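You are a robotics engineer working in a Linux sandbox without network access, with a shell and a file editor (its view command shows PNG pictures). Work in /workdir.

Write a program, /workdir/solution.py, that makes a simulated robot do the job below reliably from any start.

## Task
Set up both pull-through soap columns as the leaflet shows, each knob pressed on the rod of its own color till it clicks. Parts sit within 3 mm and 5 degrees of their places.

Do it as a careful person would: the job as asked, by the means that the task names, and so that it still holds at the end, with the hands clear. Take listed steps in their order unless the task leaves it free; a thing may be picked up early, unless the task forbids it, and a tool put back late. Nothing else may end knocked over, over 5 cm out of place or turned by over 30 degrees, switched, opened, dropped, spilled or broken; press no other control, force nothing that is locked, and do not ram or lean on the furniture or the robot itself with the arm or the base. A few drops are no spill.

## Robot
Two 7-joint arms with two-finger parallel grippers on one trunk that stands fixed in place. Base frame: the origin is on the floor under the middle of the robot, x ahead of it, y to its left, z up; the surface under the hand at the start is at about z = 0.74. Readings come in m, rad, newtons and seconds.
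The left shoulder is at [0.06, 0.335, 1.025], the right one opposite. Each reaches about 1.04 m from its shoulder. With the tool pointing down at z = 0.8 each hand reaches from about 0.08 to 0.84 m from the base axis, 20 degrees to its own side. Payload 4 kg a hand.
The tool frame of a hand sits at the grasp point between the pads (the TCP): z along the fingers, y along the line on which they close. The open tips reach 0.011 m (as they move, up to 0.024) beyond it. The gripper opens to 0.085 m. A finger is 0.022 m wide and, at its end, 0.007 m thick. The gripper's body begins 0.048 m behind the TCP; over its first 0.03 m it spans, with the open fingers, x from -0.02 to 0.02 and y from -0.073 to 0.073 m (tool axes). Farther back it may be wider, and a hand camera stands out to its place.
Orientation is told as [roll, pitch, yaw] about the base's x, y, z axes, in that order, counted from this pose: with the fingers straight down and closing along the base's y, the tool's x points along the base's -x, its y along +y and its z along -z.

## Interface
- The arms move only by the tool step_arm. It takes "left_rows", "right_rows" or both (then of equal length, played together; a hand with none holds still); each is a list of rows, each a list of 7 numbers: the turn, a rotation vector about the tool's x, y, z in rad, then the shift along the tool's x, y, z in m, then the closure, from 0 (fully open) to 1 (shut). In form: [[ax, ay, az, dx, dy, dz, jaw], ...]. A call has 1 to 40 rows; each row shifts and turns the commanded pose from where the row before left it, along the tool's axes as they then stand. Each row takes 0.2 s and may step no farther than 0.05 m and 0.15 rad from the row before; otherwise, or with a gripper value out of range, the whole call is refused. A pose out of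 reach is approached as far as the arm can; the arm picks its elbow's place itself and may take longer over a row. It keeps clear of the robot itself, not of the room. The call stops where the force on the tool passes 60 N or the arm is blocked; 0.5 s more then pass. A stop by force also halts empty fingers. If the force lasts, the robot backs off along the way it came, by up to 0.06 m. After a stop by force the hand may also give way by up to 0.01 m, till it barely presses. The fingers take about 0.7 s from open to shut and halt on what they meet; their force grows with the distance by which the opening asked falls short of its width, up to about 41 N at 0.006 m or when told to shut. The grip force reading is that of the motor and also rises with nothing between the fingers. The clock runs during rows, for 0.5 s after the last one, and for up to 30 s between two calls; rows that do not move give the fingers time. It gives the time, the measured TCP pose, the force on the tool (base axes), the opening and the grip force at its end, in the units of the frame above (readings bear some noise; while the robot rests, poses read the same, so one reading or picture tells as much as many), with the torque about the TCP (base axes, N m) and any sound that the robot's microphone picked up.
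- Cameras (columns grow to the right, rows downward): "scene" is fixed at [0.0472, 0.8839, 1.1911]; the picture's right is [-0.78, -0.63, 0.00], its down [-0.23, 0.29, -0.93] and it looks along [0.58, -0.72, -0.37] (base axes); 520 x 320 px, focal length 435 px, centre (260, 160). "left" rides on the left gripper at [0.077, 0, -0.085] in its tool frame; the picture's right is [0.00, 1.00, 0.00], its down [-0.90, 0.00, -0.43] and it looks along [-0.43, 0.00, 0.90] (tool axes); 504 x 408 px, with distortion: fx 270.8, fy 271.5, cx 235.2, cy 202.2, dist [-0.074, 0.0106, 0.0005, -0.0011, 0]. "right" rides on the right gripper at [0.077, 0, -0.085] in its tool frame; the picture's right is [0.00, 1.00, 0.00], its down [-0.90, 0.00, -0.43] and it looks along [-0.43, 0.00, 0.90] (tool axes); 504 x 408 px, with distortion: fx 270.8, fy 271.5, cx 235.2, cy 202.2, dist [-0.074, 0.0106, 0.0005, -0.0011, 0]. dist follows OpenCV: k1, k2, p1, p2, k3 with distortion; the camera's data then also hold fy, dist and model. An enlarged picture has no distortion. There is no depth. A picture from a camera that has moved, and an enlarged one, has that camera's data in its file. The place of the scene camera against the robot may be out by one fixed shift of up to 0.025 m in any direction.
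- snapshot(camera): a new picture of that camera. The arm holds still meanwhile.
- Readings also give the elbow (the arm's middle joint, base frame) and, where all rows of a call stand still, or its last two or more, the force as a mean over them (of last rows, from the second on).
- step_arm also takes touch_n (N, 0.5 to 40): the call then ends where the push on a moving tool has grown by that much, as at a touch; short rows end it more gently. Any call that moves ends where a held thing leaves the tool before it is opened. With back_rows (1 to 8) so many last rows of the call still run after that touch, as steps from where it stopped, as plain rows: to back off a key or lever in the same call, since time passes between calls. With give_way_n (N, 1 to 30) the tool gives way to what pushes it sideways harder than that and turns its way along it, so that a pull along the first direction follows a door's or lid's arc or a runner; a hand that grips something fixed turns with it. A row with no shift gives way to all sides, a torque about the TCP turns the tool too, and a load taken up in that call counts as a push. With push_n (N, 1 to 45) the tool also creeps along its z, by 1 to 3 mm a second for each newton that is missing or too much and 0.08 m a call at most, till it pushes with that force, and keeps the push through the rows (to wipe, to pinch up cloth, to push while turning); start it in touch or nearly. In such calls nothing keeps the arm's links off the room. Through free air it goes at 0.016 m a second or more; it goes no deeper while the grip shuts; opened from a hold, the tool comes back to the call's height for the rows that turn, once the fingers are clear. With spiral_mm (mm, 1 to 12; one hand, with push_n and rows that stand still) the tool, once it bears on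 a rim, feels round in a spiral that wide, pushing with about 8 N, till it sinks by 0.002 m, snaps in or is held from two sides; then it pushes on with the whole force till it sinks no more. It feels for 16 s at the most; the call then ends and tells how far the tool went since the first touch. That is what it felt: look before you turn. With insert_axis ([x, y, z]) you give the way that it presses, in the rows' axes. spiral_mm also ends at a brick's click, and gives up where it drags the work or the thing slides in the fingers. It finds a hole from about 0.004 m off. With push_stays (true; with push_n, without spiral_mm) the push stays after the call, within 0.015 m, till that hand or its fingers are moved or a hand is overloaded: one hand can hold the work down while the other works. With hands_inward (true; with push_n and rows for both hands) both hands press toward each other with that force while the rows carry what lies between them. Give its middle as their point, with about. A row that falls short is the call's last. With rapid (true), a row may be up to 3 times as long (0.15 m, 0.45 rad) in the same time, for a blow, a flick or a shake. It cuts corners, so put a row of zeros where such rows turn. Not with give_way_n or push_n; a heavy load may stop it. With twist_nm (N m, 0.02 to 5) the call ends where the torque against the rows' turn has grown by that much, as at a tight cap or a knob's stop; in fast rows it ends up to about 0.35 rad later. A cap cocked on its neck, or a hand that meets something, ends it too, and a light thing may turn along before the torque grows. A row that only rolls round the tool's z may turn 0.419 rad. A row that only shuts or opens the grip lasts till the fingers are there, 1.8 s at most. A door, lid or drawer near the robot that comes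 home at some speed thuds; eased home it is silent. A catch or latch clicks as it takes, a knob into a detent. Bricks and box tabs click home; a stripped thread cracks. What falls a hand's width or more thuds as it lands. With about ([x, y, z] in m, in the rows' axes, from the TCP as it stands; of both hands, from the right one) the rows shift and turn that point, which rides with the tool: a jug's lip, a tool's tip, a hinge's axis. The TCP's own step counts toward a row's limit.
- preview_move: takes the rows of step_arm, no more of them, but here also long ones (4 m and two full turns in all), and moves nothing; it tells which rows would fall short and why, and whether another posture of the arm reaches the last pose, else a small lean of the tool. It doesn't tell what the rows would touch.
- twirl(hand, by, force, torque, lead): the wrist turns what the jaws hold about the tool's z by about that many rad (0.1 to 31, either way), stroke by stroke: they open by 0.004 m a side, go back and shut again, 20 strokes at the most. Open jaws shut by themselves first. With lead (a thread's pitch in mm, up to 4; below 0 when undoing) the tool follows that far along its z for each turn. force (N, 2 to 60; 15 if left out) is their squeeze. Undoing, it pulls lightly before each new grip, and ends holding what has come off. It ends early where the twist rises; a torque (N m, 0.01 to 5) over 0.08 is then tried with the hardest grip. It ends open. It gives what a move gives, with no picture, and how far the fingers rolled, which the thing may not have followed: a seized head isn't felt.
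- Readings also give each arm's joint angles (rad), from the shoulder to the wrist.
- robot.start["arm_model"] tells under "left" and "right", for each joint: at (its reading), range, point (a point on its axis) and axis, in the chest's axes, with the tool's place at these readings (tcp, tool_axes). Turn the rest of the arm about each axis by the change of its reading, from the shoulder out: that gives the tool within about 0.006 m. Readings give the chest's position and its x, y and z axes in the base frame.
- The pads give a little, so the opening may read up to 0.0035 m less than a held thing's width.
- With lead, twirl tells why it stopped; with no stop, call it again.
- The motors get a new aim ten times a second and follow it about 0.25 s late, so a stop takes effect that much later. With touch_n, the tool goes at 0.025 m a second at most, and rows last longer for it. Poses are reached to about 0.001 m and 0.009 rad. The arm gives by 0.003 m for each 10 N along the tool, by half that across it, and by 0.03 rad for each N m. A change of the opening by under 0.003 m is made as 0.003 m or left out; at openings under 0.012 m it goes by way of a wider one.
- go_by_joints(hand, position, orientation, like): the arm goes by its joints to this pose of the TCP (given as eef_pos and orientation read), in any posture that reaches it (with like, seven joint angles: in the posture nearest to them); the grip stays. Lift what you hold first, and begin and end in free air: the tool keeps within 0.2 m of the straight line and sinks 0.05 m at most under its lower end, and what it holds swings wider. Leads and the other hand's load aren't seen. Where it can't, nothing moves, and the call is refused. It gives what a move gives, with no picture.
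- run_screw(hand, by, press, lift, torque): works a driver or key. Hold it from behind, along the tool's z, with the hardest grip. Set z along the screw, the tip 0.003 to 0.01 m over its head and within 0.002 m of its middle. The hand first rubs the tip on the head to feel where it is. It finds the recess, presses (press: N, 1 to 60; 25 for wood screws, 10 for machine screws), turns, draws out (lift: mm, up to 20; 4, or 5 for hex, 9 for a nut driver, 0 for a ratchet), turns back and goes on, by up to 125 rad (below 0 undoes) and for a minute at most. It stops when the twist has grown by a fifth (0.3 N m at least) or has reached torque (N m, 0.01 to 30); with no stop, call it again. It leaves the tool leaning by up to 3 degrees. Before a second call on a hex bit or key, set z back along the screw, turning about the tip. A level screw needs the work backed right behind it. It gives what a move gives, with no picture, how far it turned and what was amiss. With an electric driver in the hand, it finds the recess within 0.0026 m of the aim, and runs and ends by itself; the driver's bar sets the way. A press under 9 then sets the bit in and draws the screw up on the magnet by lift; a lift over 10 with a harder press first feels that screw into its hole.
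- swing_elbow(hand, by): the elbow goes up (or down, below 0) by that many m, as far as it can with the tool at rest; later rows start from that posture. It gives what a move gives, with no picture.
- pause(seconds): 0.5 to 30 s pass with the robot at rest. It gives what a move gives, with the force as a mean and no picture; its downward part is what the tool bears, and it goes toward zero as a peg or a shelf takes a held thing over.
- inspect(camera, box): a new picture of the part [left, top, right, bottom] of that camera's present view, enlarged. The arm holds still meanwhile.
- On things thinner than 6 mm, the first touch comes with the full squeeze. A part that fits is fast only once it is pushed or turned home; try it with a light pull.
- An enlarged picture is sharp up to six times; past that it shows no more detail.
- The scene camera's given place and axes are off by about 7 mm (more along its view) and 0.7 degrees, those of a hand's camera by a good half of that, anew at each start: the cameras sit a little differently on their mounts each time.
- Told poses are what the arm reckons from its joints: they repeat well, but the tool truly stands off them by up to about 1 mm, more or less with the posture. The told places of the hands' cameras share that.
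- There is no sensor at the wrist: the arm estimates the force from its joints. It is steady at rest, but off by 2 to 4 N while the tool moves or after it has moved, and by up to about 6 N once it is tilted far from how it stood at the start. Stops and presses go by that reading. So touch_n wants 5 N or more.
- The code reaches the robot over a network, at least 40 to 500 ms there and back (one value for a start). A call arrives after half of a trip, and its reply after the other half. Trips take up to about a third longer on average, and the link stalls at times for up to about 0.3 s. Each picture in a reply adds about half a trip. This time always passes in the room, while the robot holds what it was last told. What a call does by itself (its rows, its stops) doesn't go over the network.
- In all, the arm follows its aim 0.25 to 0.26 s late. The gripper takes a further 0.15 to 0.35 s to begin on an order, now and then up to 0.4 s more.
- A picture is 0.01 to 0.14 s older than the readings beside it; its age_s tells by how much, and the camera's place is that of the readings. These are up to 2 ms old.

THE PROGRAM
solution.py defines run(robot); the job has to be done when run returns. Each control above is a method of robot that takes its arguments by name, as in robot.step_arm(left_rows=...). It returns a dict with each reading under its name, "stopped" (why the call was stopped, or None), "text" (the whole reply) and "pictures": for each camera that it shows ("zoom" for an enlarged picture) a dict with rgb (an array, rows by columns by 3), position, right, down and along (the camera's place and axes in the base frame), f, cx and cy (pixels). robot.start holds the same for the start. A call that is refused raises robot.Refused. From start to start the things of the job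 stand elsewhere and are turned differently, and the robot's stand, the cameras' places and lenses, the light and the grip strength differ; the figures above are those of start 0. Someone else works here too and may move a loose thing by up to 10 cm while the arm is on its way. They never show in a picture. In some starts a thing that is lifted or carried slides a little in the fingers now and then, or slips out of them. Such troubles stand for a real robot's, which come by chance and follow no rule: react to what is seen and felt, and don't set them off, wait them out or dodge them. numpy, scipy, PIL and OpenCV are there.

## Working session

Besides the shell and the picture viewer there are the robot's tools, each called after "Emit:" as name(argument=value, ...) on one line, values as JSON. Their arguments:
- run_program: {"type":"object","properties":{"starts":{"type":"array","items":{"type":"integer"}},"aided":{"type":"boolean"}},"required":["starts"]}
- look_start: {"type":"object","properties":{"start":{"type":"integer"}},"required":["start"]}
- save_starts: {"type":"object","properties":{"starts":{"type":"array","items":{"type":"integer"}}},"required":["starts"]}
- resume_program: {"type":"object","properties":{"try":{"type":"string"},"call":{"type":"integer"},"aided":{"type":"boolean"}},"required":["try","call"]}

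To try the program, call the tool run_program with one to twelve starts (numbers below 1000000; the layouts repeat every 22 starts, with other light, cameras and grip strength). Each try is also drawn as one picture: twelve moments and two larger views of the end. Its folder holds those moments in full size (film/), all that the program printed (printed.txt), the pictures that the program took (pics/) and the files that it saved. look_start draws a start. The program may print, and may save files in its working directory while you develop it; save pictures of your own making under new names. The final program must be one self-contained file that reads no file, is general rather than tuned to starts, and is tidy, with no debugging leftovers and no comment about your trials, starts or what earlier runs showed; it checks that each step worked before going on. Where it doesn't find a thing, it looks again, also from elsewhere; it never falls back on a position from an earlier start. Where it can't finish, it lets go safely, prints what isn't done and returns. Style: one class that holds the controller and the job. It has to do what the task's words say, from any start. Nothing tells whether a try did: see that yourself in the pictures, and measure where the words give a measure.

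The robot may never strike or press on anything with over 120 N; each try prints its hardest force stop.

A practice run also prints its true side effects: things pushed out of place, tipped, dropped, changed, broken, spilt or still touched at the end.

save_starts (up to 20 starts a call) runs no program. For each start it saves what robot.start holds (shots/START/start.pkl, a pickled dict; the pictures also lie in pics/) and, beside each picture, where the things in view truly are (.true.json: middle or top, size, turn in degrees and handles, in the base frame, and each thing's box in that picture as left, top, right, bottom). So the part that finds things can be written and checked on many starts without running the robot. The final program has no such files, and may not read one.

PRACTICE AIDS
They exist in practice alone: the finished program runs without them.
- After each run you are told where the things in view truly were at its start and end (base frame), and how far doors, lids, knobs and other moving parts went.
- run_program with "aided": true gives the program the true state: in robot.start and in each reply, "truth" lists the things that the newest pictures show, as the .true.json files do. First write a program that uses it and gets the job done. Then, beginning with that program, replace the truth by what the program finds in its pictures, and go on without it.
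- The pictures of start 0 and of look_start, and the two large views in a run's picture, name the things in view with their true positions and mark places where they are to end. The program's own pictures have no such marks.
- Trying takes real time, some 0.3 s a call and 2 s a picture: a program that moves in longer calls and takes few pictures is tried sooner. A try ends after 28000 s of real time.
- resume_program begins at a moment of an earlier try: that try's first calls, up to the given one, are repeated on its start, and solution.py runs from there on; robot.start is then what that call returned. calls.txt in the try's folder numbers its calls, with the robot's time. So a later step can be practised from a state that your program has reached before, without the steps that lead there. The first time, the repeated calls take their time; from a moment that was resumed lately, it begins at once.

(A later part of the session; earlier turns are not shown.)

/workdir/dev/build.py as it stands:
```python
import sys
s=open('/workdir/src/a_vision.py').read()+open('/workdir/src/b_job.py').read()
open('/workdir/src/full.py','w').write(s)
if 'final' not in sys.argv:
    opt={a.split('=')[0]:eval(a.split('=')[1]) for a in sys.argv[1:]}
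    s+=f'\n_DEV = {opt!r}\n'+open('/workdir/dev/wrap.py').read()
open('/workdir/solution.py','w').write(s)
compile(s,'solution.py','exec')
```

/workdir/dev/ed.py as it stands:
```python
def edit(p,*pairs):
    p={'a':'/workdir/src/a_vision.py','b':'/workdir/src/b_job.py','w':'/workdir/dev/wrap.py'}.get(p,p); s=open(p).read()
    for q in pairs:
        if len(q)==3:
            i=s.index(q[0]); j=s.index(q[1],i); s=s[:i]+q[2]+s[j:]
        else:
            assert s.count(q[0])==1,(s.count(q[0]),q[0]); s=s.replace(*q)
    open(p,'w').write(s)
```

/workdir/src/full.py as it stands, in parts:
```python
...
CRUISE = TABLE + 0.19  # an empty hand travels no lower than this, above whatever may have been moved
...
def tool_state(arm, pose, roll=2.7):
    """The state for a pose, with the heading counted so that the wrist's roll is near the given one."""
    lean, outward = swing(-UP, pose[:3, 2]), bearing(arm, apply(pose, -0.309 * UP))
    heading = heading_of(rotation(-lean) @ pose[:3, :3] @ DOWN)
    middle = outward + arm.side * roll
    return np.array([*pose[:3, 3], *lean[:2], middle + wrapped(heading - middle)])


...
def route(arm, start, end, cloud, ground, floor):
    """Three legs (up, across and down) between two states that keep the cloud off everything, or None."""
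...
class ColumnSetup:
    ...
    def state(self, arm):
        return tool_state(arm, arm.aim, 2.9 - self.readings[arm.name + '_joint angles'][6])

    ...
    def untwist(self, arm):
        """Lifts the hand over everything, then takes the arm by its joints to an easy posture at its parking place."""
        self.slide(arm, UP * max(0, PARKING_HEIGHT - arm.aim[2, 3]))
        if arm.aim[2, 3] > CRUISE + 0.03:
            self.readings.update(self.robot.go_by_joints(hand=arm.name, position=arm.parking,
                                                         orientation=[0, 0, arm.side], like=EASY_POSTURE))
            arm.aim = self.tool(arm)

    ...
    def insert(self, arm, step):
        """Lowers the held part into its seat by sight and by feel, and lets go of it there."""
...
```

```bash
cd /workdir && sed -n 850,1110p src/b_job.py
```

```text
        if self.is_twisted(arm):
            self.untwist(arm)

    def put_aside(self, arm):
        """Puts the load down where that is easiest; after each mishap it tries the next spot."""
        part, ground = arm.load, relief(self.others())
        options = [(self.placings(arm, part, arm.hold, goal, ground, -12 * MM)[1].min() + (way == 'lying'), goal)
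                   for way in WAYS.get(part.kind, ('upright', 'lying')) for goal in self.free_spots(part, way)]
        goals = [goal for cost, goal in sorted(options, key=lambda option: option[0]) if np.isfinite(cost)]
        if not goals:
            raise RuntimeError(f'there is no free spot for the {part.kind}')
        self.set_down(arm, goals[max(0, arm.mishaps - 2) % len(goals)])

    def lower_and_release(self, arm):
        """Lowers the load onto whatever is below it."""
        self.drive(arm, straight(arm.aim, shifted(arm.aim, UP * (TABLE - arm.aim[2, 3])), 0.004), touch_n=6)
        self.release(arm, 0.06)

    def entries(self, arm, step):
        """The points at which the part's foot meets the parts that take it, the highest first."""
        facts, points = HANDLING[step.kind], []
        for height, kind in facts.entries:
            point = apply(self.stand.pose, [step.pocket * POCKET, 0, height * MM])
            host = next((other for other in self.steps if other.kind == kind and other.pocket in (0, step.pocket)), None)
            if host:
                guess = new_thing('rod top' if kind == 'rod' else kind, None, self.seat(host))
                top = new_thing('top', None, frame(origin=point), model([disc(36 if kind != 'rod' else 14, -25, 0)]))
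                found = fit(guess, [self.look(arm, [top], 0.006)], self.others(host.part), SEATED_DOUBT)
                if found.match > FOUND + 0.1:
                    point[:2] = apply(found.pose, apply(inverse(guess.pose), point))[:2]
            points.append(point)
        return points

    def insert(self, arm, step):
        """Lowers the held part into its seat by sight and by feel, and lets go of it there."""
        part, facts = arm.load, HANDLING[step.kind]
        for _ in range(3):
            goal = self.seat_goal(step)
            above = shifted(self.placing(arm, goal), UP * goal.rise)
            aside = shifted(above, -unit(above[:3, 0] * [1, 1, 0]) * facts.aside * MM)
            is_free = strain(arm, aside) < 1 and clearance([aside], self.cloud(arm, [facts.width * MM], part, arm.hold), relief(self.others()).loose)[0] > 6 * MM
            self.move(arm, aside if is_free else above)
            whole = self.look(arm)
            self.locate_stand(whole)
            self.measure_load(arm)
            if apart(self.seat(step), goal.pose)[0] < 0.01 and apart(self.placing(arm, goal), above)[1] < 0.25:
                break
        entries, goal = self.entries(arm, step), self.seat_goal(step)
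        place = self.placing(arm, goal)

        def tool_at(point, rise):
            return shifted(place, point + UP * rise - goal.pose[:3, 3])

        self.move(arm, tool_at(entries[0], 0.016))
        self.drive(arm, straight(arm.aim, tool_at(entries[0], 0.005), 0.004))
        lag = ((self.tool(arm) - arm.aim) @ inverse(arm.hold))[:3, 3] * [1, 1, 0]
        if step.kind == 'tube':
            lag -= self.pass_yoke(arm, step, tool_at(entries[0] - lag, 0))
        way = [tool_at(point - lag, rise) for point in entries for rise in (0.004, -0.003)]
        bottom = np.array([*entries[-1][:2], goal.pose[2, 3]]) - lag
        if entries[-1][2] - bottom[2] > 0.01:
            way.append(tool_at(bottom, 0.003))
        way.append(tool_at(bottom, -0.006))
        self.heard = ''
        for force in (8, 12, 16):
            poses = []
            for end in way:
                start = poses[-1] if poses else arm.aim
                if end[2, 3] < start[2, 3]:
                    poses += straight(start, end, 0.0045 if start[2, 3] - end[2, 3] > 0.012 else 0.0015)
            self.drive(arm, poses, touch_n=force)
            if part.pose[2, 3] - goal.pose[2, 3] < 3.2 * MM or step.kind == 'knob' and part.pose[2, 3] < entries[0][2] - 5 * MM:
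                break
        else:
            height = part.pose[2, 3]
            self.slide(arm, UP * (entries[0][2] + 0.016 - height), 0.008)
            raise RuntimeError(f'the {part.kind} stuck {(height - goal.pose[2, 3]) / MM:.0f} mm above its seat')
        if step.kind == 'knob':
            for force in (18, 26):
                if not self.has_clicked():
                    self.drive(arm, straight(arm.aim, tool_at(bottom, -force * 0.7 * MM), 0.001), touch_n=force)
            self.slide(arm, UP * 0.002)
        else:
            self.centre(arm, goal.pose)
        self.release(arm, (facts.top - facts.tips + 45) * MM + 0.025 * (step.kind == 'guide'))
        step.clicked = step.kind == 'knob' and self.has_clicked()

    def centre(self, arm, seat):
        """Eases the held part, within the play of its seat, toward the middle."""
        for _ in range(3):
            offset = (seat - arm.load.pose)[:3, 3] * [1, 1, 0]
            if 0.9 * MM < np.linalg.norm(offset) < 4 * MM:
                self.drive(arm, [shifted(arm.aim, 0.8 * offset + UP * 0.3 * MM)] * 2)

    def pass_yoke(self, arm, step, entry):
        """Takes the tube's foot through the yoke, which tips at a touch. Returns the sideways shift that frees it."""
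        shift, probes = np.zeros(3), np.vstack([circle(1.6, 0, count=6), circle(2.8, 0, count=8)]) * MM
        for depth in (0.006, 0.014, 0.024):
            self.drive(arm, straight(arm.aim, shifted(entry, shift - UP * depth), 0.0015), touch_n=7)
            if self.is_yoke_level(arm, step):
                continue
            middle = arm.aim
            for probe in probes:
                self.drive(arm, straight(arm.aim, shifted(middle, probe), 0.001))
                if self.is_yoke_level(arm, step):
                    shift += probe
                    break
            else:
                self.drive(arm, [middle] + straight(middle, shifted(entry, UP * 0.016), 0.003))
                raise RuntimeError('the tube tips the yoke')
        return shift

    def is_yoke_level(self, arm, step):
        host = next(other for other in self.steps if other.kind == 'yoke')
        level, view = self.seat(host), self.look(arm, [host.part], 0.01)
        hinge, axis = apply(level, [step.pocket * 24 * MM, 0, 0]), level[:3, 1] * step.pocket
        guesses = [moved(by_edges(host.part), nudged(level, np.r_[0, 0, 0, axis * angle], hinge)) for angle in (0, 0.1, 0.2, 0.3)]
        found = likeliest([fit(guess, [view], self.others(host.part), (0.0015, 0.001, 0.03, 0.02)) for guess in guesses])
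        return tilt_of(found.pose) < 0.04

    def has_clicked(self):
        return 'snap' in self.heard or 'click' in self.heard

    def press(self, arm, step):
        """Presses the knob that sits on its rod with the shut fingers, till it clicks or goes no farther."""
        top = apply(self.seat(step), UP * 0.022)
        touch = stance(arm, top, self.state(arm)[5])
        touch = shifted(touch, -touch[:3, 2] * fingertip(0))
        self.set_opening(arm, 0)
        self.move(arm, shifted(touch, UP * 0.04), 0)
        self.drive(arm, straight(arm.aim, shifted(touch, UP * 0.015), 0.005))
        self.heard = ''
        is_home = self.drive(arm, straight(arm.aim, shifted(touch, -UP * 0.028), 0.0012), touch_n=35)
        self.drive(arm, straight(arm.aim, shifted(touch, UP * 0.035), 0.01))
        self.set_opening(arm, 0.04)
        self.drive(arm, [arm.aim])
        step.clicked = self.has_clicked()
        if not step.clicked and not is_home:
            raise RuntimeError('the knob did not click')

    def true_up(self, arm, step):
        """If pressing the knob on has pushed its rod aside, grips it anew and eases it back. Returns the arm above it."""
        knob = step.part
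        for _ in range(3):
            self.sits_in_place(arm, step, 0.45)
            is_aside = self.is_at_seat(step, knob.pose, 2) and not self.is_at_seat(step, knob.pose, 0.45)
            plan = is_aside and self.plan(knob, step, 2)
            if not plan or not plan.goal.step:
                break
            arm = plan.arm
            self.set_opening(arm, plan.opening)
            self.move(arm, backed_off(knob, plan.pick, 0.012), 0)
            self.grip(arm, knob, plan)
            self.centre(arm, self.seat(step))
            self.release(arm, 0.055)
        return arm

    def is_at_seat(self, step, pose, slack=1.0):
        """Whether the part's top is within 3 mm and 5 degrees of its place, or so many times that."""
        top = UP * HANDLING[step.kind].top * MM
        x, y, z = apply(pose, top) - apply(self.seat(step), top)
        return max(np.hypot(x, y), abs(z)) < 3 * MM * slack and tilt_of(pose) < np.radians(5) * slack

    def sits_in_place(self, arm, step, slack=1.0):
        """Whether the part is seen in its seat; if it is seen off it, that pose is noted."""
        part, whole = step.part, self.look(arm)
        part.pose = self.seat(step)
        self.locate_stand(whole)
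        self.refresh(whole, part)
        part.pose = self.seat(step)
        guess = new_thing(part.kind, None, part.pose)
        found = fit(guess, [self.look(arm, [part], 0.01)], self.others(part), (0.0015, 0.002, 0.02, 0.02))
        if found.match > FOUND and not self.is_at_seat(step, found.pose, slack):
            part.pose = found.pose
        return found.match > FOUND and self.is_at_seat(step, found.pose, slack)

    def choose_part(self, step):
        """The part for the step: of two alike, the one that is at the seat already or else the one on its side."""
        parts = [part for part in self.loose_parts() if (part.kind, part.colour) == (step.kind, step.colour) and part.pose is not None]
        if not parts:
            raise RuntimeError(f'the {step.kind} was not found')
        return max(parts, key=lambda part: step.pocket * part.pose[1, 3] + 10 * self.is_at_seat(step, part.pose, 4))

    def next_step(self):
        return next((step for step in self.steps if not step.done), None)

    def advance(self, step):
        """Takes the step's part one move further: to its seat, or to a better place to start from."""
        arm = next((arm for arm in self.arms if arm.load), None)
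        if arm and arm.mishaps > 1:
            self.put_aside(arm)
            return
        if not arm and self.is_stale:
            self.survey()
            if step is not self.next_step():
                return
        if not arm:
            part = step.part = step.part if step.clicked else self.choose_part(step)
            if step.clicked or self.is_at_seat(step, part.pose, 4):
                arm = self.reach_over(self.seat(step)[:3, 3])
            if not arm or step.kind != 'knob' and not self.sits_in_place(arm, step):
                arm = self.fetch(part, step)
        if arm.load and not arm.goal.step:
            self.set_down(arm, arm.goal)
            return
        if arm.load:
            self.insert(arm, step)
        if step.kind == 'knob' and not step.clicked:
            self.press(arm, step)
        if step.kind == 'knob':
            arm = self.true_up(arm, step)
        step.done = self.sits_in_place(arm, step)
        if not step.done:
            raise RuntimeError(f'the {step.kind} does not sit in its place')

    def attempt(self, action, subject):
        """Carries out the action. After a mishap the empty hands draw off upward, and the table is due for a survey."""
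        try:
            action(subject)
        except Exception as mishap:
            print(f'Mishap: {mishap}.')
            self.is_stale = True
            for arm in self.arms:
                arm.mishaps += 1
                if not arm.load and arm.aim[2, 3] < CRUISE:
                    self.slide(arm, UP * min(0.08, CRUISE - arm.aim[2, 3]), 0.015)

    def run(self):
        for arm in self.arms:
            self.attempt(self.park, arm)
        while (step := self.next_step()) and step.attempts < ATTEMPTS:
            step.attempts += 1
            self.attempt(self.advance, step)
        for arm in self.arms:
            for action in (self.put_aside, self.lower_and_release):
                if arm.load:
                    self.attempt(action, arm)
            self.attempt(self.park, arm)
        left = [' '.join(filter(None, (step.colour, step.kind))) for step in self.steps if not step.done]
        print(f'Not done: {", ".join(left)}.' if left else 'Both columns are set up.')


def run(robot):
    ColumnSetup(robot).run()
```

```bash
cd /workdir && grep -n "FORCED" runs/030_start9/log.txt; awk 'NR>=162' runs/030_start9/log.txt | cut -c1-200 | head -90
```

```text
166: 268.6 FORCED DROP
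 259.4   #152 l n2  [437.3, 413.6, 866.6] F [0.3, -0.2, 1.2] w 69.2 j [-0.2, 0.4, -0.0, 2.0, 0.0, 0.7, 2.4]
 262.5   #153 l n8 {'touch_n': 8} [436.8, 414.1, 832.7] F [-0.9, -1.0, 1.5] w 69.2 j [-0.2, 0.5, -0.0, 2.0, 0.0, 0.6, 2.4]
 265.0   #154 l n1  [436.9, 414.1, 833.1] F [-0.9, -0.9, 2.1] w 51.2 j [-0.2, 0.5, -0.0, 2.0, 0.0, 0.6, 2.4]
 267.1   #155 l n3  [437.2, 414.3, 858.0] F [-0.2, 0.6, 0.1] w 51.2 j [-0.2, 0.4, -0.0, 2.0, 0.0, 0.7, 2.4]
 268.6 FORCED DROP
 268.6   #156 l n24  [556.5, 91.7, 924.2] F [-1.3, -0.1, 0.1] w 63.2 j [0.6, 1.1, 0.0, 0.5, 0.2, 2.0, 1.7] heard: thud
 274.8 TROUBLE RuntimeError('the tube slipped out of the left hand') 
 274.8   TRUTH column tube [0.572, 0.102, 0.785] 0
 274.8   #157 l n1  [556.5, 91.7, 930.7] F [-1.0, -0.4, -0.4] w 0.0 j [0.6, 1.1, 0.0, 0.5, 0.2, 2.0, 1.7]
 276.5 === advance tube None 1 real 460
 276.5 TROUBLE RuntimeError('there is no free way for the left hand') 
 276.5 === advance tube None 1 real 460
 276.5 TROUBLE RuntimeError('there is no free way for the left hand') 
 276.5 === advance tube None 1 real 460
 276.5 TROUBLE RuntimeError('there is no free way for the left hand') 
 276.5 === advance tube None 1 real 460
 276.5 TROUBLE RuntimeError('there is no free way for the left hand') 
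 276.5 === advance tube None 1 real 460
 276.5 TROUBLE RuntimeError('there is no free way for the left hand') 
 276.5 === advance tube None 1 real 460
 276.5 TROUBLE RuntimeError('there is no free way for the left hand') 
 276.5 === advance tube None 1 real 460
 276.5 TROUBLE RuntimeError('there is no free way for the left hand') 
 276.5 === advance tube None 1 real 460
 276.5 TROUBLE RuntimeError('there is no free way for the left hand') 
 276.5 === advance tube None 1 real 460
 276.5 TROUBLE RuntimeError('there is no free way for the left hand') 
 276.5 === advance tube None 1 real 460
 276.5 TROUBLE RuntimeError('there is no free way for the left hand') 
 276.5 === advance tube None 1 real 460
 276.5 TROUBLE RuntimeError('there is no free way for the left hand') 
 276.5   #158 l n15  [419.1, 520.2, 1080.2] F [0.0, -1.0, 1.4] w 85.2 j [-0.4, 0.2, 0.1, 1.5, -0.0, 1.4, 2.7]
 280.4 END real 464 cpu 68 rss 276
```

```bash
cd /workdir && sed -n 290,312p runs/030_start18/log.txt | cut -c1-200; cat dev/wrap.py | sed -n 1,200p | grep -n "tip" | head
```

```text
 476.9   #273 r n8 {'touch_n': 8} [665.4, -382.1, 833.1] F [0.5, -1.4, -0.4] w 68.8 j [-0.3, 1.0, -0.4, 1.1, 0.4, 1.2, 2.0]
 479.5   #274 r n1  [665.7, -383.0, 833.7] F [-0.9, -1.3, 1.9] w 52.0 j [-0.3, 0.9, -0.4, 1.1, 0.4, 1.1, 2.0]
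 481.5   #275 r n3  [665.7, -382.4, 858.5] F [-0.8, -0.6, -1.1] w 52.0 j [-0.3, 0.9, -0.5, 1.1, 0.4, 1.2, 2.0]
 483.1 FORCED DROP
 483.1   #276 r n17  [705.2, -281.4, 919.2] F [2.0, -1.0, -1.1] w 52.0 j [0.1, 1.3, -0.3, 0.1, 0.4, 2.0, 2.0] right hand out of reach, approached as far as the arm can: row 12 (row 12: the arm is stre
 486.8   #277 r n9  [703.0, -281.4, 937.1] F [0.7, -0.5, -0.5] w 52.0 j [0.1, 1.3, 0.9, 0.0, -0.8, 2.1, 2.1] right hand out of reach, approached as far as the arm can: row 2 (row 2: joint 4, 6 at its
 491.2 TROUBLE RuntimeError('the right hand was stopped: the pose is out of reach') 
 491.2 === advance tube None -1 real 722
 491.2   #278 r n25  [701.9, -282.5, 945.4] F [1.5, 0.8, -1.6] w 52.0 j [0.1, 1.2, 0.9, 0.0, -0.8, 2.1, 2.1] right hand out of reach, approached as far as the arm can: row 1 (row 1: joint 4, 6 at its
 492.8   #279 r n7  [700.7, -282.4, 954.2] F [1.7, -0.3, -2.6] w 52.0 j [0.1, 1.2, 0.7, 0.0, -0.6, 2.1, 2.1] right hand out of reach, approached as far as the arm can: row 1 (row 1: joint 4, 6 at its
 494.9 TROUBLE RuntimeError('the right hand was stopped: the pose is out of reach') 
 494.9 === advance tube None -1 real 727
 494.9   #280 r n24  [700.0, -282.4, 956.0] F [1.0, 0.5, -1.0] w 52.0 j [0.1, 1.2, 0.7, 0.1, -0.6, 2.0, 2.1] right hand out of reach, approached as far as the arm can: row 1 (row 1: joint 4, 6 at its
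 496.3   #281 r n7  [699.9, -282.5, 956.7] F [1.1, 0.4, -1.0] w 52.0 j [0.1, 1.2, 0.7, 0.1, -0.6, 2.1, 2.1] right hand out of reach, approached as far as the arm can: row 1 (row 1: joint 4, 6 at its
 497.6 TROUBLE RuntimeError('the right hand was stopped: the pose is out of reach') 
 497.6 === advance tube None -1 real 730
 497.6   #282 r n17  [519.6, -98.8, 847.1] F [-1.0, -1.6, -0.3] w 52.0 j [0.9, 0.8, 0.7, 1.6, -0.6, 1.0, 2.1]
 502.5 measure_load tube m0.74 in tool [1.2, -0.9, -88.2] t0.3 h0.0 ERR [1, -2, 0] tilt 0 [0.1s ev227]
 502.5   #284 r n2  [519.8, -98.6, 840.3] F [-0.4, -0.5, -0.7] w 52.0 j [0.9, 0.8, 0.7, 1.6, -0.6, 1.0, 2.1]
 504.7   #285 r n11 {'touch_n': 6} [520.1, -98.9, 827.8] F [-0.9, -1.5, 1.2] w 52.0 j [0.9, 0.8, 0.7, 1.6, -0.6, 1.0, 2.2] stopped in row 11 (right hand): the force on the tool changed by as much as w
 508.0 release tube rel [-40.9, 164.9, -0.9] t0.1 h61.2
 508.0   TRUTH column tube [0.52, -0.098, 0.785] 0
 508.0   #286 r n1  [520.1, -98.8, 827.8] F [-0.8, -1.4, 1.0] w 64.0 j [0.9, 0.8, 0.7, 1.6, -0.6, 1.0, 2.2]
104:        if _DEV.get('tip'):
```

```bash
cd /workdir && cat > /tmp/e1.py <<'EOF'
import sys
sys.path.insert(0,'/workdir/dev')
from ed import edit
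edit('b', ("""        legs = route(arm, self.state(arm), tool_state(arm, goal), cloud, ground, 0 if arm.load else floor)
        if legs is None:
            raise RuntimeError(f'there is no free way for the {arm.name} hand')
        poses = []
""", """        way = functools.partial(route, arm, self.state(arm), tool_state(arm, goal), cloud, ground)
        legs = way(0) if arm.load else way(floor) or way(min(floor, CRUISE))
        if legs is None:
            if not arm.load:
                self.untwist(arm)
            raise RuntimeError(f'there is no free way for the {arm.name} hand')
        poses = []
"""))
EOF
python /tmp/e1.py && python dev/build.py && OMP_NUM_THREADS=1 timeout 500 python dev/mock.py 15 16 2>&1 | tail -8
```

```text
Both columns are set up.
15 cR0/0.0 cL0/0.0 yL12/0.8 tL0/0.1 tR0/0.0 rR0/0.0 rL0/0.4 gL0/0.3 gR0/0.3 kR0/0.7 Tr0/0 kR66*[ 0.54 -0.28] r1.2 s0.00/2.4 kR12/1.4 Tr12/0 sim 334 cpu 11 reach 0.709
Both columns are set up.
16 cR12/0.8 cL0/0.0 yL12/1.5 tL0/0.0 tR12/0.8 rR12/0.8 rL0/0.0 gL0/0.0 gR12/0.8 kR12/1.4 Tr12/0 kR90*[0.46 0.  ] r1.5 s0.00/1.0 kR58*[ 0.47 -0.11] r1.0 s0.00/1.2 kR0/0.6 Tr0/0 sim 357 cpu 16 reach 0.690
```

```bash
cd /workdir && cat dev/s2.py | head -50; ls runs | tail -70 | tr '\n' ' '
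```

```text
"""re-run the search of the first survey from recorded pictures; prints only deviations from the truth"""
import glob,re,sys,json,time,numpy as np
sys.path[:0]=['/workdir/src','/workdir/dev']
from full import *
from data import truth
def go(run):
    n=int(run.split('start')[1]); T=truth(n%22); log=open(f'/workdir/runs/{run}/log.txt').read()
    mounts={m[0]:frame(rotation(np.array(m[2].split(),float)*MM),np.array(m[1].split(),float)*MM) for m in re.findall(r'calibrate (left|right) \[(.*?)\] \[(.*?)\]',log)}
    st=re.findall(r'calibrate left \[.*?\] \[.*?\] (\[.*?\]) t\S+ h(\S+)',log)[0]
    fs=sorted(glob.glob(f'/workdir/runs/{run}/pics/*zoom.json'),key=lambda s:int(s.split('/')[-1].split('_')[0]))[:24]
    CAM=frame(Rotation.from_matrix(np.array([[0,1,0],[-.903,0,-.43],[-.43,0,.903]]).T).as_matrix(),[.077,0,-.085]); views=[]
    for i,f in enumerate(fs):
        p=json.load(open(f)); p['rgb']=cv2.imread(f[:-4]+'png')[...,::-1].copy(); h='left' if i<12 else 'right'
        v=new_view(p,h,[]); v.blockers=[new_thing('hand',None,v.told@inverse(CAM),model(finger_solids(.085)))]; v.camera=v.told@mounts[h]; views.append(v)
    for part in (views[:12],views[12:]):
        g=table_gray(part)
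        for v in part: v.gray=g
    import pickle
    class R: start=pickle.load(open(f'/workdir/shots/{n%22}/start.pkl','rb'))
    j=ColumnSetup(R); j.table=table_top(views); j.stand.pose=frame(rotation(UP*np.radians(float(st[1]))),np.array(eval(st[0]))*MM)
    t0=time.time(); j.place_things(j.things,views,keep=True); msg=''
    for t in j.things[2:]:
        if t.pose is None: msg+=f' {t.kind}:NONE'; continue
        if t.kind=='ring': continue
        c=[q for q in T if t.kind in q['name'] and (t.kind=='board' or 'board' not in q['name']) and not(t.kind=='rod' and 'guide' in q['name']) and (t.kind not in('rod','knob') or t.colour in q['name'])]
        if not c: continue
        q=min(c,key=lambda q:np.linalg.norm(q['centre']-centre_of(t))); d=np.linalg.norm(q['centre']-centre_of(t))*1e3; a=np.degrees(tilt_of(t.pose))
        if d>10 or abs(a-q['tilt'])>25 or t.match<0.45: msg+=f" {t.kind}:m{t.match:.2f} d{d:.0f} t{a:.0f}/{q['tilt']}"
    print(run,msg or 'ok',flush=True)
if __name__=='__main__':
    for r in sys.argv[1:]: go(r.split('/')[-1])
018_start14 018_start19 018_start20 018_start5 018_start7 019_start26 019_start27 019_start28 019_start29 019_start30 019_start31 019_start32 019_start33 020_start34 020_start35 020_start36 020_start37 020_start38 020_start39 020_start40 020_start41 021_start42 021_start43 021_start44 021_start45 021_start46 021_start47 022_start48 022_start49 022_start50 022_start51 022_start52 022_start53 022_start54 022_start55 023_start34 023_start39 023_start43 023_start44 023_start45 023_start50 024_start56 024_start57 024_start58 024_start59 024_start60 024_start61 024_start62 024_start63 025_start59 026_start56 026_start59 027_start15 027_start16 027_start37 027_start38 027_start56 027_start59 027_start60 028_start56 028_start60 029_start60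 030_start0 030_start13 030_start18 030_start2 030_start21 030_start4 030_start6 030_start9 
```

```bash
cd /workdir && (OMP_NUM_THREADS=1 python dev/s2.py runs/024_* > /tmp/s2.out 2>&1 &) ; sed -n 1,400p src/a_vision.py
```

```text
"""Sets up the two pull-through soap columns in the order that the leaflet shows.

Every thing on the table is a small model that is fitted to the edges and colours
in the pictures of the hand cameras. The cameras are calibrated on the stand. Each
part is measured before it is gripped, in the grip, and again where it has been put.
"""
import functools
import itertools
from types import SimpleNamespace as Record

import cv2
import numpy as np
from scipy.ndimage import uniform_filter1d
from scipy.optimize import least_squares, linprog
from scipy.spatial.transform import Rotation

MM = 1e-3
TABLE = 0.74
UP = np.array([0.0, 0.0, 1.0])
PARTS = ('cup', 'yoke', 'tube', 'rod', 'guide', 'knob')
POCKET = 64 * MM  # from the stand's middle to that of a pocket

# The plan of the table: the corner of the first cell, the cell's size and the cell count.
PLAN_CORNER = np.array([0.14, -0.68])
CELL = 2 * MM
PLAN_SIZE = (440, 680)


# ---------------------------------------------------------------- geometry

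def rotation(vector):
    return cv2.Rodrigues(np.array(vector, float))[0]


def rotation_vector(matrix):
    return Rotation.from_matrix(matrix).as_rotvec()


def unit(vectors):
    return vectors / (np.linalg.norm(vectors, axis=-1, keepdims=True) + 1e-12)


def frame(axes=np.eye(3), origin=(0, 0, 0)):
    pose = np.eye(4)
    pose[:3, :3], pose[:3, 3] = axes, origin
    return pose


def inverse(pose):
    return frame(pose[:3, :3].T, -pose[:3, :3].T @ pose[:3, 3])


def apply(pose, points):
    return np.asarray(points) @ pose[:3, :3].T + pose[:3, 3]


def shifted(pose, shift):
    return frame(pose[:3, :3], pose[:3, 3] + shift)


def nudged(pose, step, pivot):
    """The pose shifted by step[:3] and turned by step[3:] about the pivot."""
    turn = rotation(step[3:])
    return frame(turn @ pose[:3, :3], turn @ (pose[:3, 3] - pivot) + pivot + step[:3])


def swing(start, end):
    """The rotation vector that takes one direction to another by the shortest way."""
    axis = np.cross(start, end)
    return unit(axis) * np.arctan2(np.linalg.norm(axis), np.dot(start, end))


def tilt_of(pose):
    return np.arccos(np.clip(pose[2, 2], -1, 1))


def way_of(pose):
    tilt = tilt_of(pose)
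    return 'upright' if tilt < 0.9 else 'lying' if tilt < 2.3 else 'inverted'


def heading_of(pose):
    return np.arctan2(pose[1, 0], pose[0, 0])


def wrapped(angle, period=2 * np.pi):
    return (angle + period / 2) % period - period / 2


def ramp(value, zero, one):
    return np.clip((value - zero) / (one - zero), 0, 1)


# ---------------------------------------------------------------- models, in mm

def disc(radius, low, high, x=0):
    return x, 0, radius, radius, low, high, 1


def block(half_x, half_y, low, high, x=0, y=0):
    return x, y, half_x, half_y, low, high, 0


def circle(radius, z, x=0, count=16):
    angle = np.arange(count) * 2 * np.pi / count
    return np.stack([x + radius * np.cos(angle), radius * np.sin(angle), np.full(count, z)], 1)


def lattice(xs, ys, zs):
    return np.array(list(itertools.product(xs, ys, zs)), float)


def rectangle(half_x, half_y, z, share=0.92):
    a, b = half_x * share, half_y * share
    return ([((-a, s * half_y, z), (a, s * half_y, z)) for s in (-1, 1)]
            + [((s * half_x, -b, z), (s * half_x, b, z)) for s in (-1, 1)])


def corners(solid):
    """The points whose hull is the solid."""
    x, y, half_x, half_y, low, high, is_round = solid
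    if is_round:
        return np.vstack([circle(half_x, z, x, 24) for z in (low, high)])
    return lattice((x - half_x, x + half_x), (y - half_y, y + half_y), (low, high))


def surface(solids, spacing):
    """Points all over the solids, at most so many m apart."""
    points = []
    for x, y, half_x, half_y, low, high, is_round in solids:
        xs, ys, zs = (np.linspace(a, b, int((b - a) / spacing) + 2)
                      for a, b in ((x - half_x, x + half_x), (y - half_y, y + half_y), (low, high)))
        if is_round:
            points += [circle(radius, z, x, int(7 * radius / spacing) + 4) for z in zs
                       for radius in (np.arange(half_x, 0, -spacing) if z in (low, high) else [half_x])]
        else:
            points += [lattice(xs[[0, -1]], ys, zs), lattice(xs, ys[[0, -1]], zs), lattice(xs, ys, zs[[0, -1]])]
    return np.unique(np.vstack(points), axis=0)


def model(solids, holes=(), rims=(), lines=(), barrels=(), dome=(), marks=(), spacing=3.0, **facts):
    """A shape: its solids less its holes, the edges that it shows, and marks that bear its colour.

    A rim is (x, radius, z), a barrel (x, radius, low, high) and the dome a profile of (radius, z).
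    """
    points, tangents = [np.zeros((0, 3))], [np.zeros((0, 3))]
    for x, radius, z in rims:
        ring = circle(radius, z, x, max(10, round(2 * np.pi * radius / spacing)))
        points.append(ring)
        tangents.append(np.cross(UP, ring - [x, 0, z]))
    for start, end in np.reshape(lines, (-1, 2, 3)):
        points.append(np.linspace(start, end, max(3, round(np.linalg.norm(end - start) / spacing))))
        tangents.append(np.tile(end - start, (len(points[-1]), 1)))
    to_metres = np.array([MM] * 6 + [1])
    solids = np.reshape(solids, (-1, 7)) * to_metres
    hull = np.vstack([corners(solid) for solid in solids])
    centre = (hull.min(0) + hull.max(0)) / 2
    return Record(solids=solids, holes=np.reshape(holes, (-1, 7)) * to_metres, hull=hull, centre=centre,
                  size=np.linalg.norm(hull - centre, axis=1).max(), spacing=spacing * MM,
                  points=np.vstack(points) * MM, tangents=unit(np.vstack(tangents)),
                  barrels=np.reshape(barrels, (-1, 4)) * MM, dome=np.reshape(dome, (-1, 2)) * MM,
                  marks=np.reshape(marks, (-1, 3)) * MM, **facts)


def both(*rows):
    """Rows that begin with an x, each at that x and at its mirror image."""
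    return [(side * row[0], *row[1:]) for row in rows for side in (-1, 1)]


def fingertip(opening):
    """How far the fingers reach beyond the TCP at this opening, in m."""
    return np.sqrt(0.057 ** 2 - (opening / 2 - 0.0058) ** 2) - 0.0326


def finger_solids(opening):
    tip, inner = fingertip(opening) / MM, opening / MM / 2
    return [block(half_x, (outer - start) / 2, tip - back, tip - front, y=side * (inner + (outer + start) / 2))
            for half_x, start, outer, front, back in ((11, 0, 7.5, 0, 18), (12, 0, 18, 18, 38), (19, -4, 31, 38, 68))
            for side in (-1, 1)] + [block(21, 50 + inner * 0.55, -95, -48)]


# level: the height of the edges by which a thing is first found. is_round: a turn about its axis is no change.
SHAPES = {
    'stand': model([block(119.7, 51.8, 0, 24), block(24, 10.5, 24, 66), *both(disc(3, 66, 75, 14))],
                   holes=both(disc(30.2, 18, 40, 64)), rims=both((64, 29.7, 18), (64, 31.64, 24), (14, 1.8, 75)),
                   lines=rectangle(119.45, 51.6, 24) + rectangle(23.8, 10.3, 65.6, 0.8), spacing=4,
                   marks=lattice(np.linspace(-110, 110, 12), np.linspace(-42, 42, 5), [20]),
                   level=24, is_round=False),
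    'board': model([block(110, 155, 0, 6)], lines=rectangle(110, 155, 6), spacing=10,
                   marks=lattice(np.linspace(-100, 100, 9), np.linspace(-145, 145, 12), [6]),
                   level=6, is_round=False),
    'ring': model([disc(29, 0, 12)], holes=[disc(23, 6, 13)], rims=[(0, 29, 12), (0, 23, 12), (0, 29, 6), (0, 23, 6)],
                  marks=circle(26, 12, count=32), level=12, is_round=True),
    'leaflet': model([block(96.5 - x / 2, 222, 0, (x + step + 1) * 1.98, x / 2)
                      for step, xs in ((3, range(0, 30, 3)), (12, range(30, 133, 12))) for x in xs],
                     lines=[((-96.5, -200, 1), (-96.5, 200, 1)), ((37.5, -200, 265), (37.5, 200, 265)),
                            *[((-96.5, y, 1), (37.5, y, 265)) for y in (-210, 210)]], spacing=10,
                     marks=[(-96.5 + 0.506 * z, y, z) for z in (3, 10) for y in range(-200, 201, 10)],
                     level=3, is_round=False),
    'cup': model([disc(29.7, 0, 20)], holes=[disc(26.5, 4, 21)], barrels=[(0, 29.7, 3, 18)],
                 rims=[(0, 29.7, 20), (0, 29.7, 1.1), (0, 27.68, 20), (0, 26.5, 4)],
                 marks=np.vstack([circle(24, 10, count=24), circle(12, 10, count=12)]), level=20, is_round=True),
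    'yoke': model([block(38, 12.05, 0, 8.8), *both(disc(34, 0, 8.8, 64))],
                  holes=both(disc(26.9, -1, 10, 64), disc(3.6, -1, 10, 14)),
                  rims=both((64, 34, 8.5), (64, 34, 0.3), (64, 28, 8.8), (64, 26.9, 0), (14, 4.67, 8.8), (14, 3.6, 0)),
                  lines=[((-29, y, z), (29, y, z)) for y in (-12.05, 12.05) for z in (0.3, 8.5)],
                  marks=np.vstack([circle(30.5, 6, -64, 24), circle(30.5, 6, 64, 24),
                                   lattice(range(-28, 29, 8), (-8, 8), [6])]), level=9, is_round=False),
    'tube': model([disc(25.8, 0, 90)], holes=[disc(23.4, -1, 91)], barrels=[(0, 25.8, 4, 86)],
                  rims=[(0, 25.8, 90), (0, 23.4, 90), (0, 25.8, 0), (0, 23.4, 0)],
                  marks=np.vstack([circle(24, z, count=20) for z in range(5, 90, 10)]), level=90, is_round=True),
    'rod': model([disc(22.1, 0, 2.5), disc(4, 2.5, 125)], rims=[(0, 22.1, 2.5), (0, 22.1, 0), (0, 2.7, 126)],
                 barrels=[(0, 4, 12, 123)], marks=circle(19, 2, count=24), level=3, is_round=True),
    'guide': model([disc(28, 6, 15), disc(23, 0, 6)], holes=[disc(18, -1, 16)], barrels=[(0, 28, 7, 14)],
                   rims=[(0, 28, 15), (0, 28, 6), (0, 18, 15), (0, 9.5, 15), (0, 4.6, 15), (0, 23, 0), (0, 18, 0)],
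                   marks=circle(23, 11, count=24), level=15, is_round=True),
    'rod top': model([disc(4, 100, 124.6)], rims=[(0, 2.7, 126), (0, 4, 124.6)], barrels=[(0, 4, 102, 124)],
                     spacing=1, level=126, is_round=True),
    'knob': model([disc(11.6, 0, 2), disc(12.5, 2, 17.3), disc(9.5, 17.3, 21)], holes=[disc(5.5, -1, 3)],
                  rims=[(0, 5.5, 0)], spacing=1.4,
                  dome=[(11.6, 0), (12.5, 2), (12.5, 16.8), (11.8, 18.6), (10.1, 20.2), (5.5, 21.8), (0, 22.3)],
                  marks=np.vstack([circle(8.5, 4, count=10), circle(8.5, 15, count=10)]), level=14, is_round=True),
}


def new_thing(kind, colour, pose=None, shape=None):
    return Record(kind=kind, colour=colour, shape=shape or SHAPES[kind], pose=pose, match=0.0, evidence=0.0,
                  was_lifted=False)


def moved(thing, pose):
    return Record(**{**vars(thing), 'pose': pose})


def by_edges(thing):
    """The thing, to be told by its edges alone if shade or sheen would change its colour."""
    return Record(**{**vars(thing), 'colour': None if thing.colour in ('white', 'black', 'brown') else thing.colour})


def among(thing, things):
    return any(thing is other for other in things)


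def centre_of(thing):
    return apply(thing.pose, thing.shape.centre)


def pivot_of(thing):
    return apply(thing.pose, UP * thing.shape.level * MM)


def gap(one, other):
    return np.linalg.norm(centre_of(one) - centre_of(other))


def overlap(one, other, depth):
    """The share of one thing's surface that lies inside the other thing by more than that depth."""
    def within(solids, inset):
        x, y, half_x, half_y, low, high, is_round = solids.T[..., None]
        x, y = abs(points[:, 0] - x), abs(points[:, 1] - y)
        beyond = np.where(is_round, np.hypot(x, y) - half_x, np.maximum(x - half_x, y - half_y))
        return (np.maximum(beyond, np.maximum(low - points[:, 2], points[:, 2] - high)) < -inset).any(0)

    points = apply(inverse(other.pose) @ one.pose, surface(one.shape.solids, 6 * MM))
    return (within(other.shape.solids, depth) & ~within(other.shape.holes, -depth)).mean()


def hides(shape, points, eye, margin):
    """Which points the shape, grown by the margin, hides from the eye; all in the shape's own frame."""
    reach = np.linalg.norm(eye - points, axis=1)
    dx, dy, dz = ((eye - points) / reach[:, None] + 1e-9).T

    def slab(start, step, low, high):
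        ends = (low - start) / step, (high - start) / step
        return np.minimum(*ends), np.maximum(*ends)

    def passage(solids, grow):
        x, y, half_x, half_y, low, high, is_round = solids.T[..., None]
        x, y, half_x, half_y = points[:, 0] - x, points[:, 1] - y, half_x + grow, half_y + grow
        (x0, x1), (y0, y1) = slab(x, dx, -half_x, half_x), slab(y, dy, -half_y, half_y)
        z0, z1 = slab(points[:, 2], dz, low - grow, high + grow)
        flat = dx * dx + dy * dy
        middle = -(x * dx + y * dy) / flat
        half = np.sqrt(np.maximum(middle ** 2 - (x * x + y * y - half_x ** 2) / flat, 0))
        return (np.maximum(np.where(is_round, middle - half, np.maximum(x0, y0)), np.maximum(z0, 0)),
                np.minimum(np.where(is_round, middle + half, np.minimum(x1, y1)), np.minimum(z1, reach)))

    enter, leave = passage(shape.solids, margin)
    inside = leave - enter
    if len(shape.holes):
        start, end = passage(shape.holes, -margin)
        inside -= np.maximum(np.minimum(leave[:, None], end) - np.maximum(enter[:, None], start), 0).sum(1)
    return (inside > 0.1 * MM).any(0)


def outline(shape, eye):
    """Points on the shape's edges and silhouettes that the eye sees, and their tangents."""
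    points, tangents = [shape.points], [shape.tangents]
    for x, radius, low, high in shape.barrels:
        bearing = np.arctan2(eye[1], eye[0] - x)
        spread = np.arccos(min(1, radius / (np.hypot(eye[0] - x, eye[1]) + 1e-9)))
        heights = np.linspace(low, high, max(2, round((high - low) / shape.spacing)))
        for angle in (bearing - spread, bearing + spread) if spread > 0.2 else ():
            points.append(lattice([x + radius * np.cos(angle)], [radius * np.sin(angle)], heights))
            tangents.append(np.tile(UP, (len(heights), 1)))
    points, tangents = np.vstack(points), np.vstack(tangents)
    seen = ~hides(shape, points, eye, -0.2 * MM)
    points, tangents = points[seen], tangents[seen]
    if len(shape.dome):
        limb = limb_of(shape, eye)
        points, tangents = np.vstack([points, limb]), np.vstack([tangents, unit(np.roll(limb, 1, 0) - np.roll(limb, -1, 0))])
    return points, tangents


def limb_of(shape, eye, count=56):
    """Evenly spaced points on the silhouette of a convex, round body."""
    skin = (circle(1, 0, count=48)[:, None] * shape.dome[:, :1] + UP * shape.dome[:, 1:]).reshape(-1, 3)
    local = (skin - eye) @ rotation(swing(UP, unit(shape.centre - eye) + 1e-9))
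    flat = (local[:, :2] / np.maximum(local[:, 2:], MM)).astype(np.float32)
    ring = cv2.convexHull(flat, returnPoints=False)[:, 0]
    ring = np.r_[ring, ring[0]]
    length = np.r_[0, np.cumsum(np.linalg.norm(np.diff(flat[ring], axis=0), axis=1))]
    return np.stack([np.interp(np.arange(count) / count * length[-1], length, column) for column in skin[ring].T], 1)


# ---------------------------------------------------------------- pictures

def new_view(picture, hand, blockers):
    """A picture, with the things in it that ride on the hand."""
    axes = Rotation.from_matrix(np.transpose([picture['right'], picture['down'], picture['along']])).as_matrix()
    told = frame(axes, picture['position'])
    rgb = np.asarray(picture['rgb'], np.uint8)
    return Record(hand=hand, told=told, camera=told, f=picture['f'], middle=np.array([picture['cx'], picture['cy']]) - 0.5,
                  rgb=rgb, size=np.array(rgb.shape[1::-1]), edges=edge_field(smoothed(rgb)), novel=True,
                  blockers=blockers, gray=None, cache={})


def smoothed(rgb):
    return cv2.GaussianBlur(rgb.astype(np.float32), (0, 0), 0.7)


def project(view, points):
    local = apply(inverse(view.camera), points)
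    return view.middle + view.f * local[..., :2] / np.maximum(local[..., 2:], 1e-3)


def sample(image, pixels):
    pixels = pixels.astype(np.float32)
    return cv2.remap(image, pixels[..., 0], pixels[..., 1], cv2.INTER_LINEAR, borderMode=cv2.BORDER_REPLICATE)


def in_sight(view, points, others):
    """Which points lie in the picture with none of the other things before them."""
    pixels, eye = project(view, points), view.camera[:3, 3]
    seen = ((pixels > 4) & (pixels < view.size - 5)).all(1)
    for other in [*view.blockers, *others]:
        if not seen.any():
            break
        offset = centre_of(other) - eye
        if np.linalg.norm(np.cross(unit(points[seen] - eye), offset), axis=1).min() < other.shape.size + 2 * MM:
            back = inverse(other.pose)
            margin = {'hand': 1.0, 'board': -1.0, 'ring': -0.5}.get(other.kind, 0.5) * MM
            seen[seen] = ~hides(other.shape, apply(back, points[seen]), apply(back, eye), margin)
    return seen


def tint(image, gray, colour):
    """How much each pixel has the colour, from 0 to 1, judged against the gray of the table."""
    red, green, blue = np.log((image + 4) / (gray.astype(np.float32) + 4)).transpose(2, 0, 1)
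    warm, yellow, light = red - green, green - blue, np.maximum(red, green)
    if colour == 'orange':
        return ramp(warm, 0.34, 0.48) * ramp(yellow, 0.1, 0.25)
    if colour == 'brown':
        return ramp(warm, 0.17, 0.24) * ramp(warm, 0.55, 0.42) * ramp(yellow, 0.1, 0.19) * ramp(light, -0.9, -0.5)
    if colour == 'tan':
        reddish = np.maximum(ramp(warm, 0.04, 0.09), ramp(image[..., 0], 240, 250))  # bright light clips the red
        return reddish * ramp(warm, 0.24, 0.18) * ramp(yellow, 0.1, 0.18) * ramp(light, -0.4, -0.1)
    if colour == 'pink':
        return ramp(warm, 0.15, 0.3) * ramp(yellow, 0.12, 0.0)
    if colour == 'teal':
        return ramp(warm, -0.12, -0.25)
    if colour == 'gray':
        return ramp(np.hypot(warm, yellow), 0.12, 0.07) * ramp(abs(light), 0.7, 0.5)
    if colour == 'white':
        return ramp(np.hypot(warm, yellow), 0.2, 0.1) * ramp(light, -0.05, min(0.3, np.log(255 / gray.max())))
    return ramp(np.hypot(warm, yellow), 0.25, 0.12) * ramp(light, -0.3, -0.6)


def edge_field(image):
    """The directions of sharp edges as doubled angles: about 1 long on an edge, near 0 in grain and soft shade."""
    detail = image - cv2.GaussianBlur(image, (0, 0), 3)
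    gx, gy = cv2.Sobel(detail, -1, 1, 0), cv2.Sobel(detail, -1, 0, 1)
    xx, yy, xy = (cv2.GaussianBlur(cv2.transform(a * b, np.ones((1, 3))), (0, 0), 0.7)
                  for a, b in ((gx, gx), (gy, gy), (gx, gy)))
    energy = xx + yy
    grain = float(np.percentile(energy[::3, ::3], 40))
    scale = np.maximum(energy, 0.15 * cv2.dilate(energy, np.ones((7, 7)))) + 3 * grain + 4
    return np.dstack([xx - yy, 2 * xy]) / scale[..., None]
```

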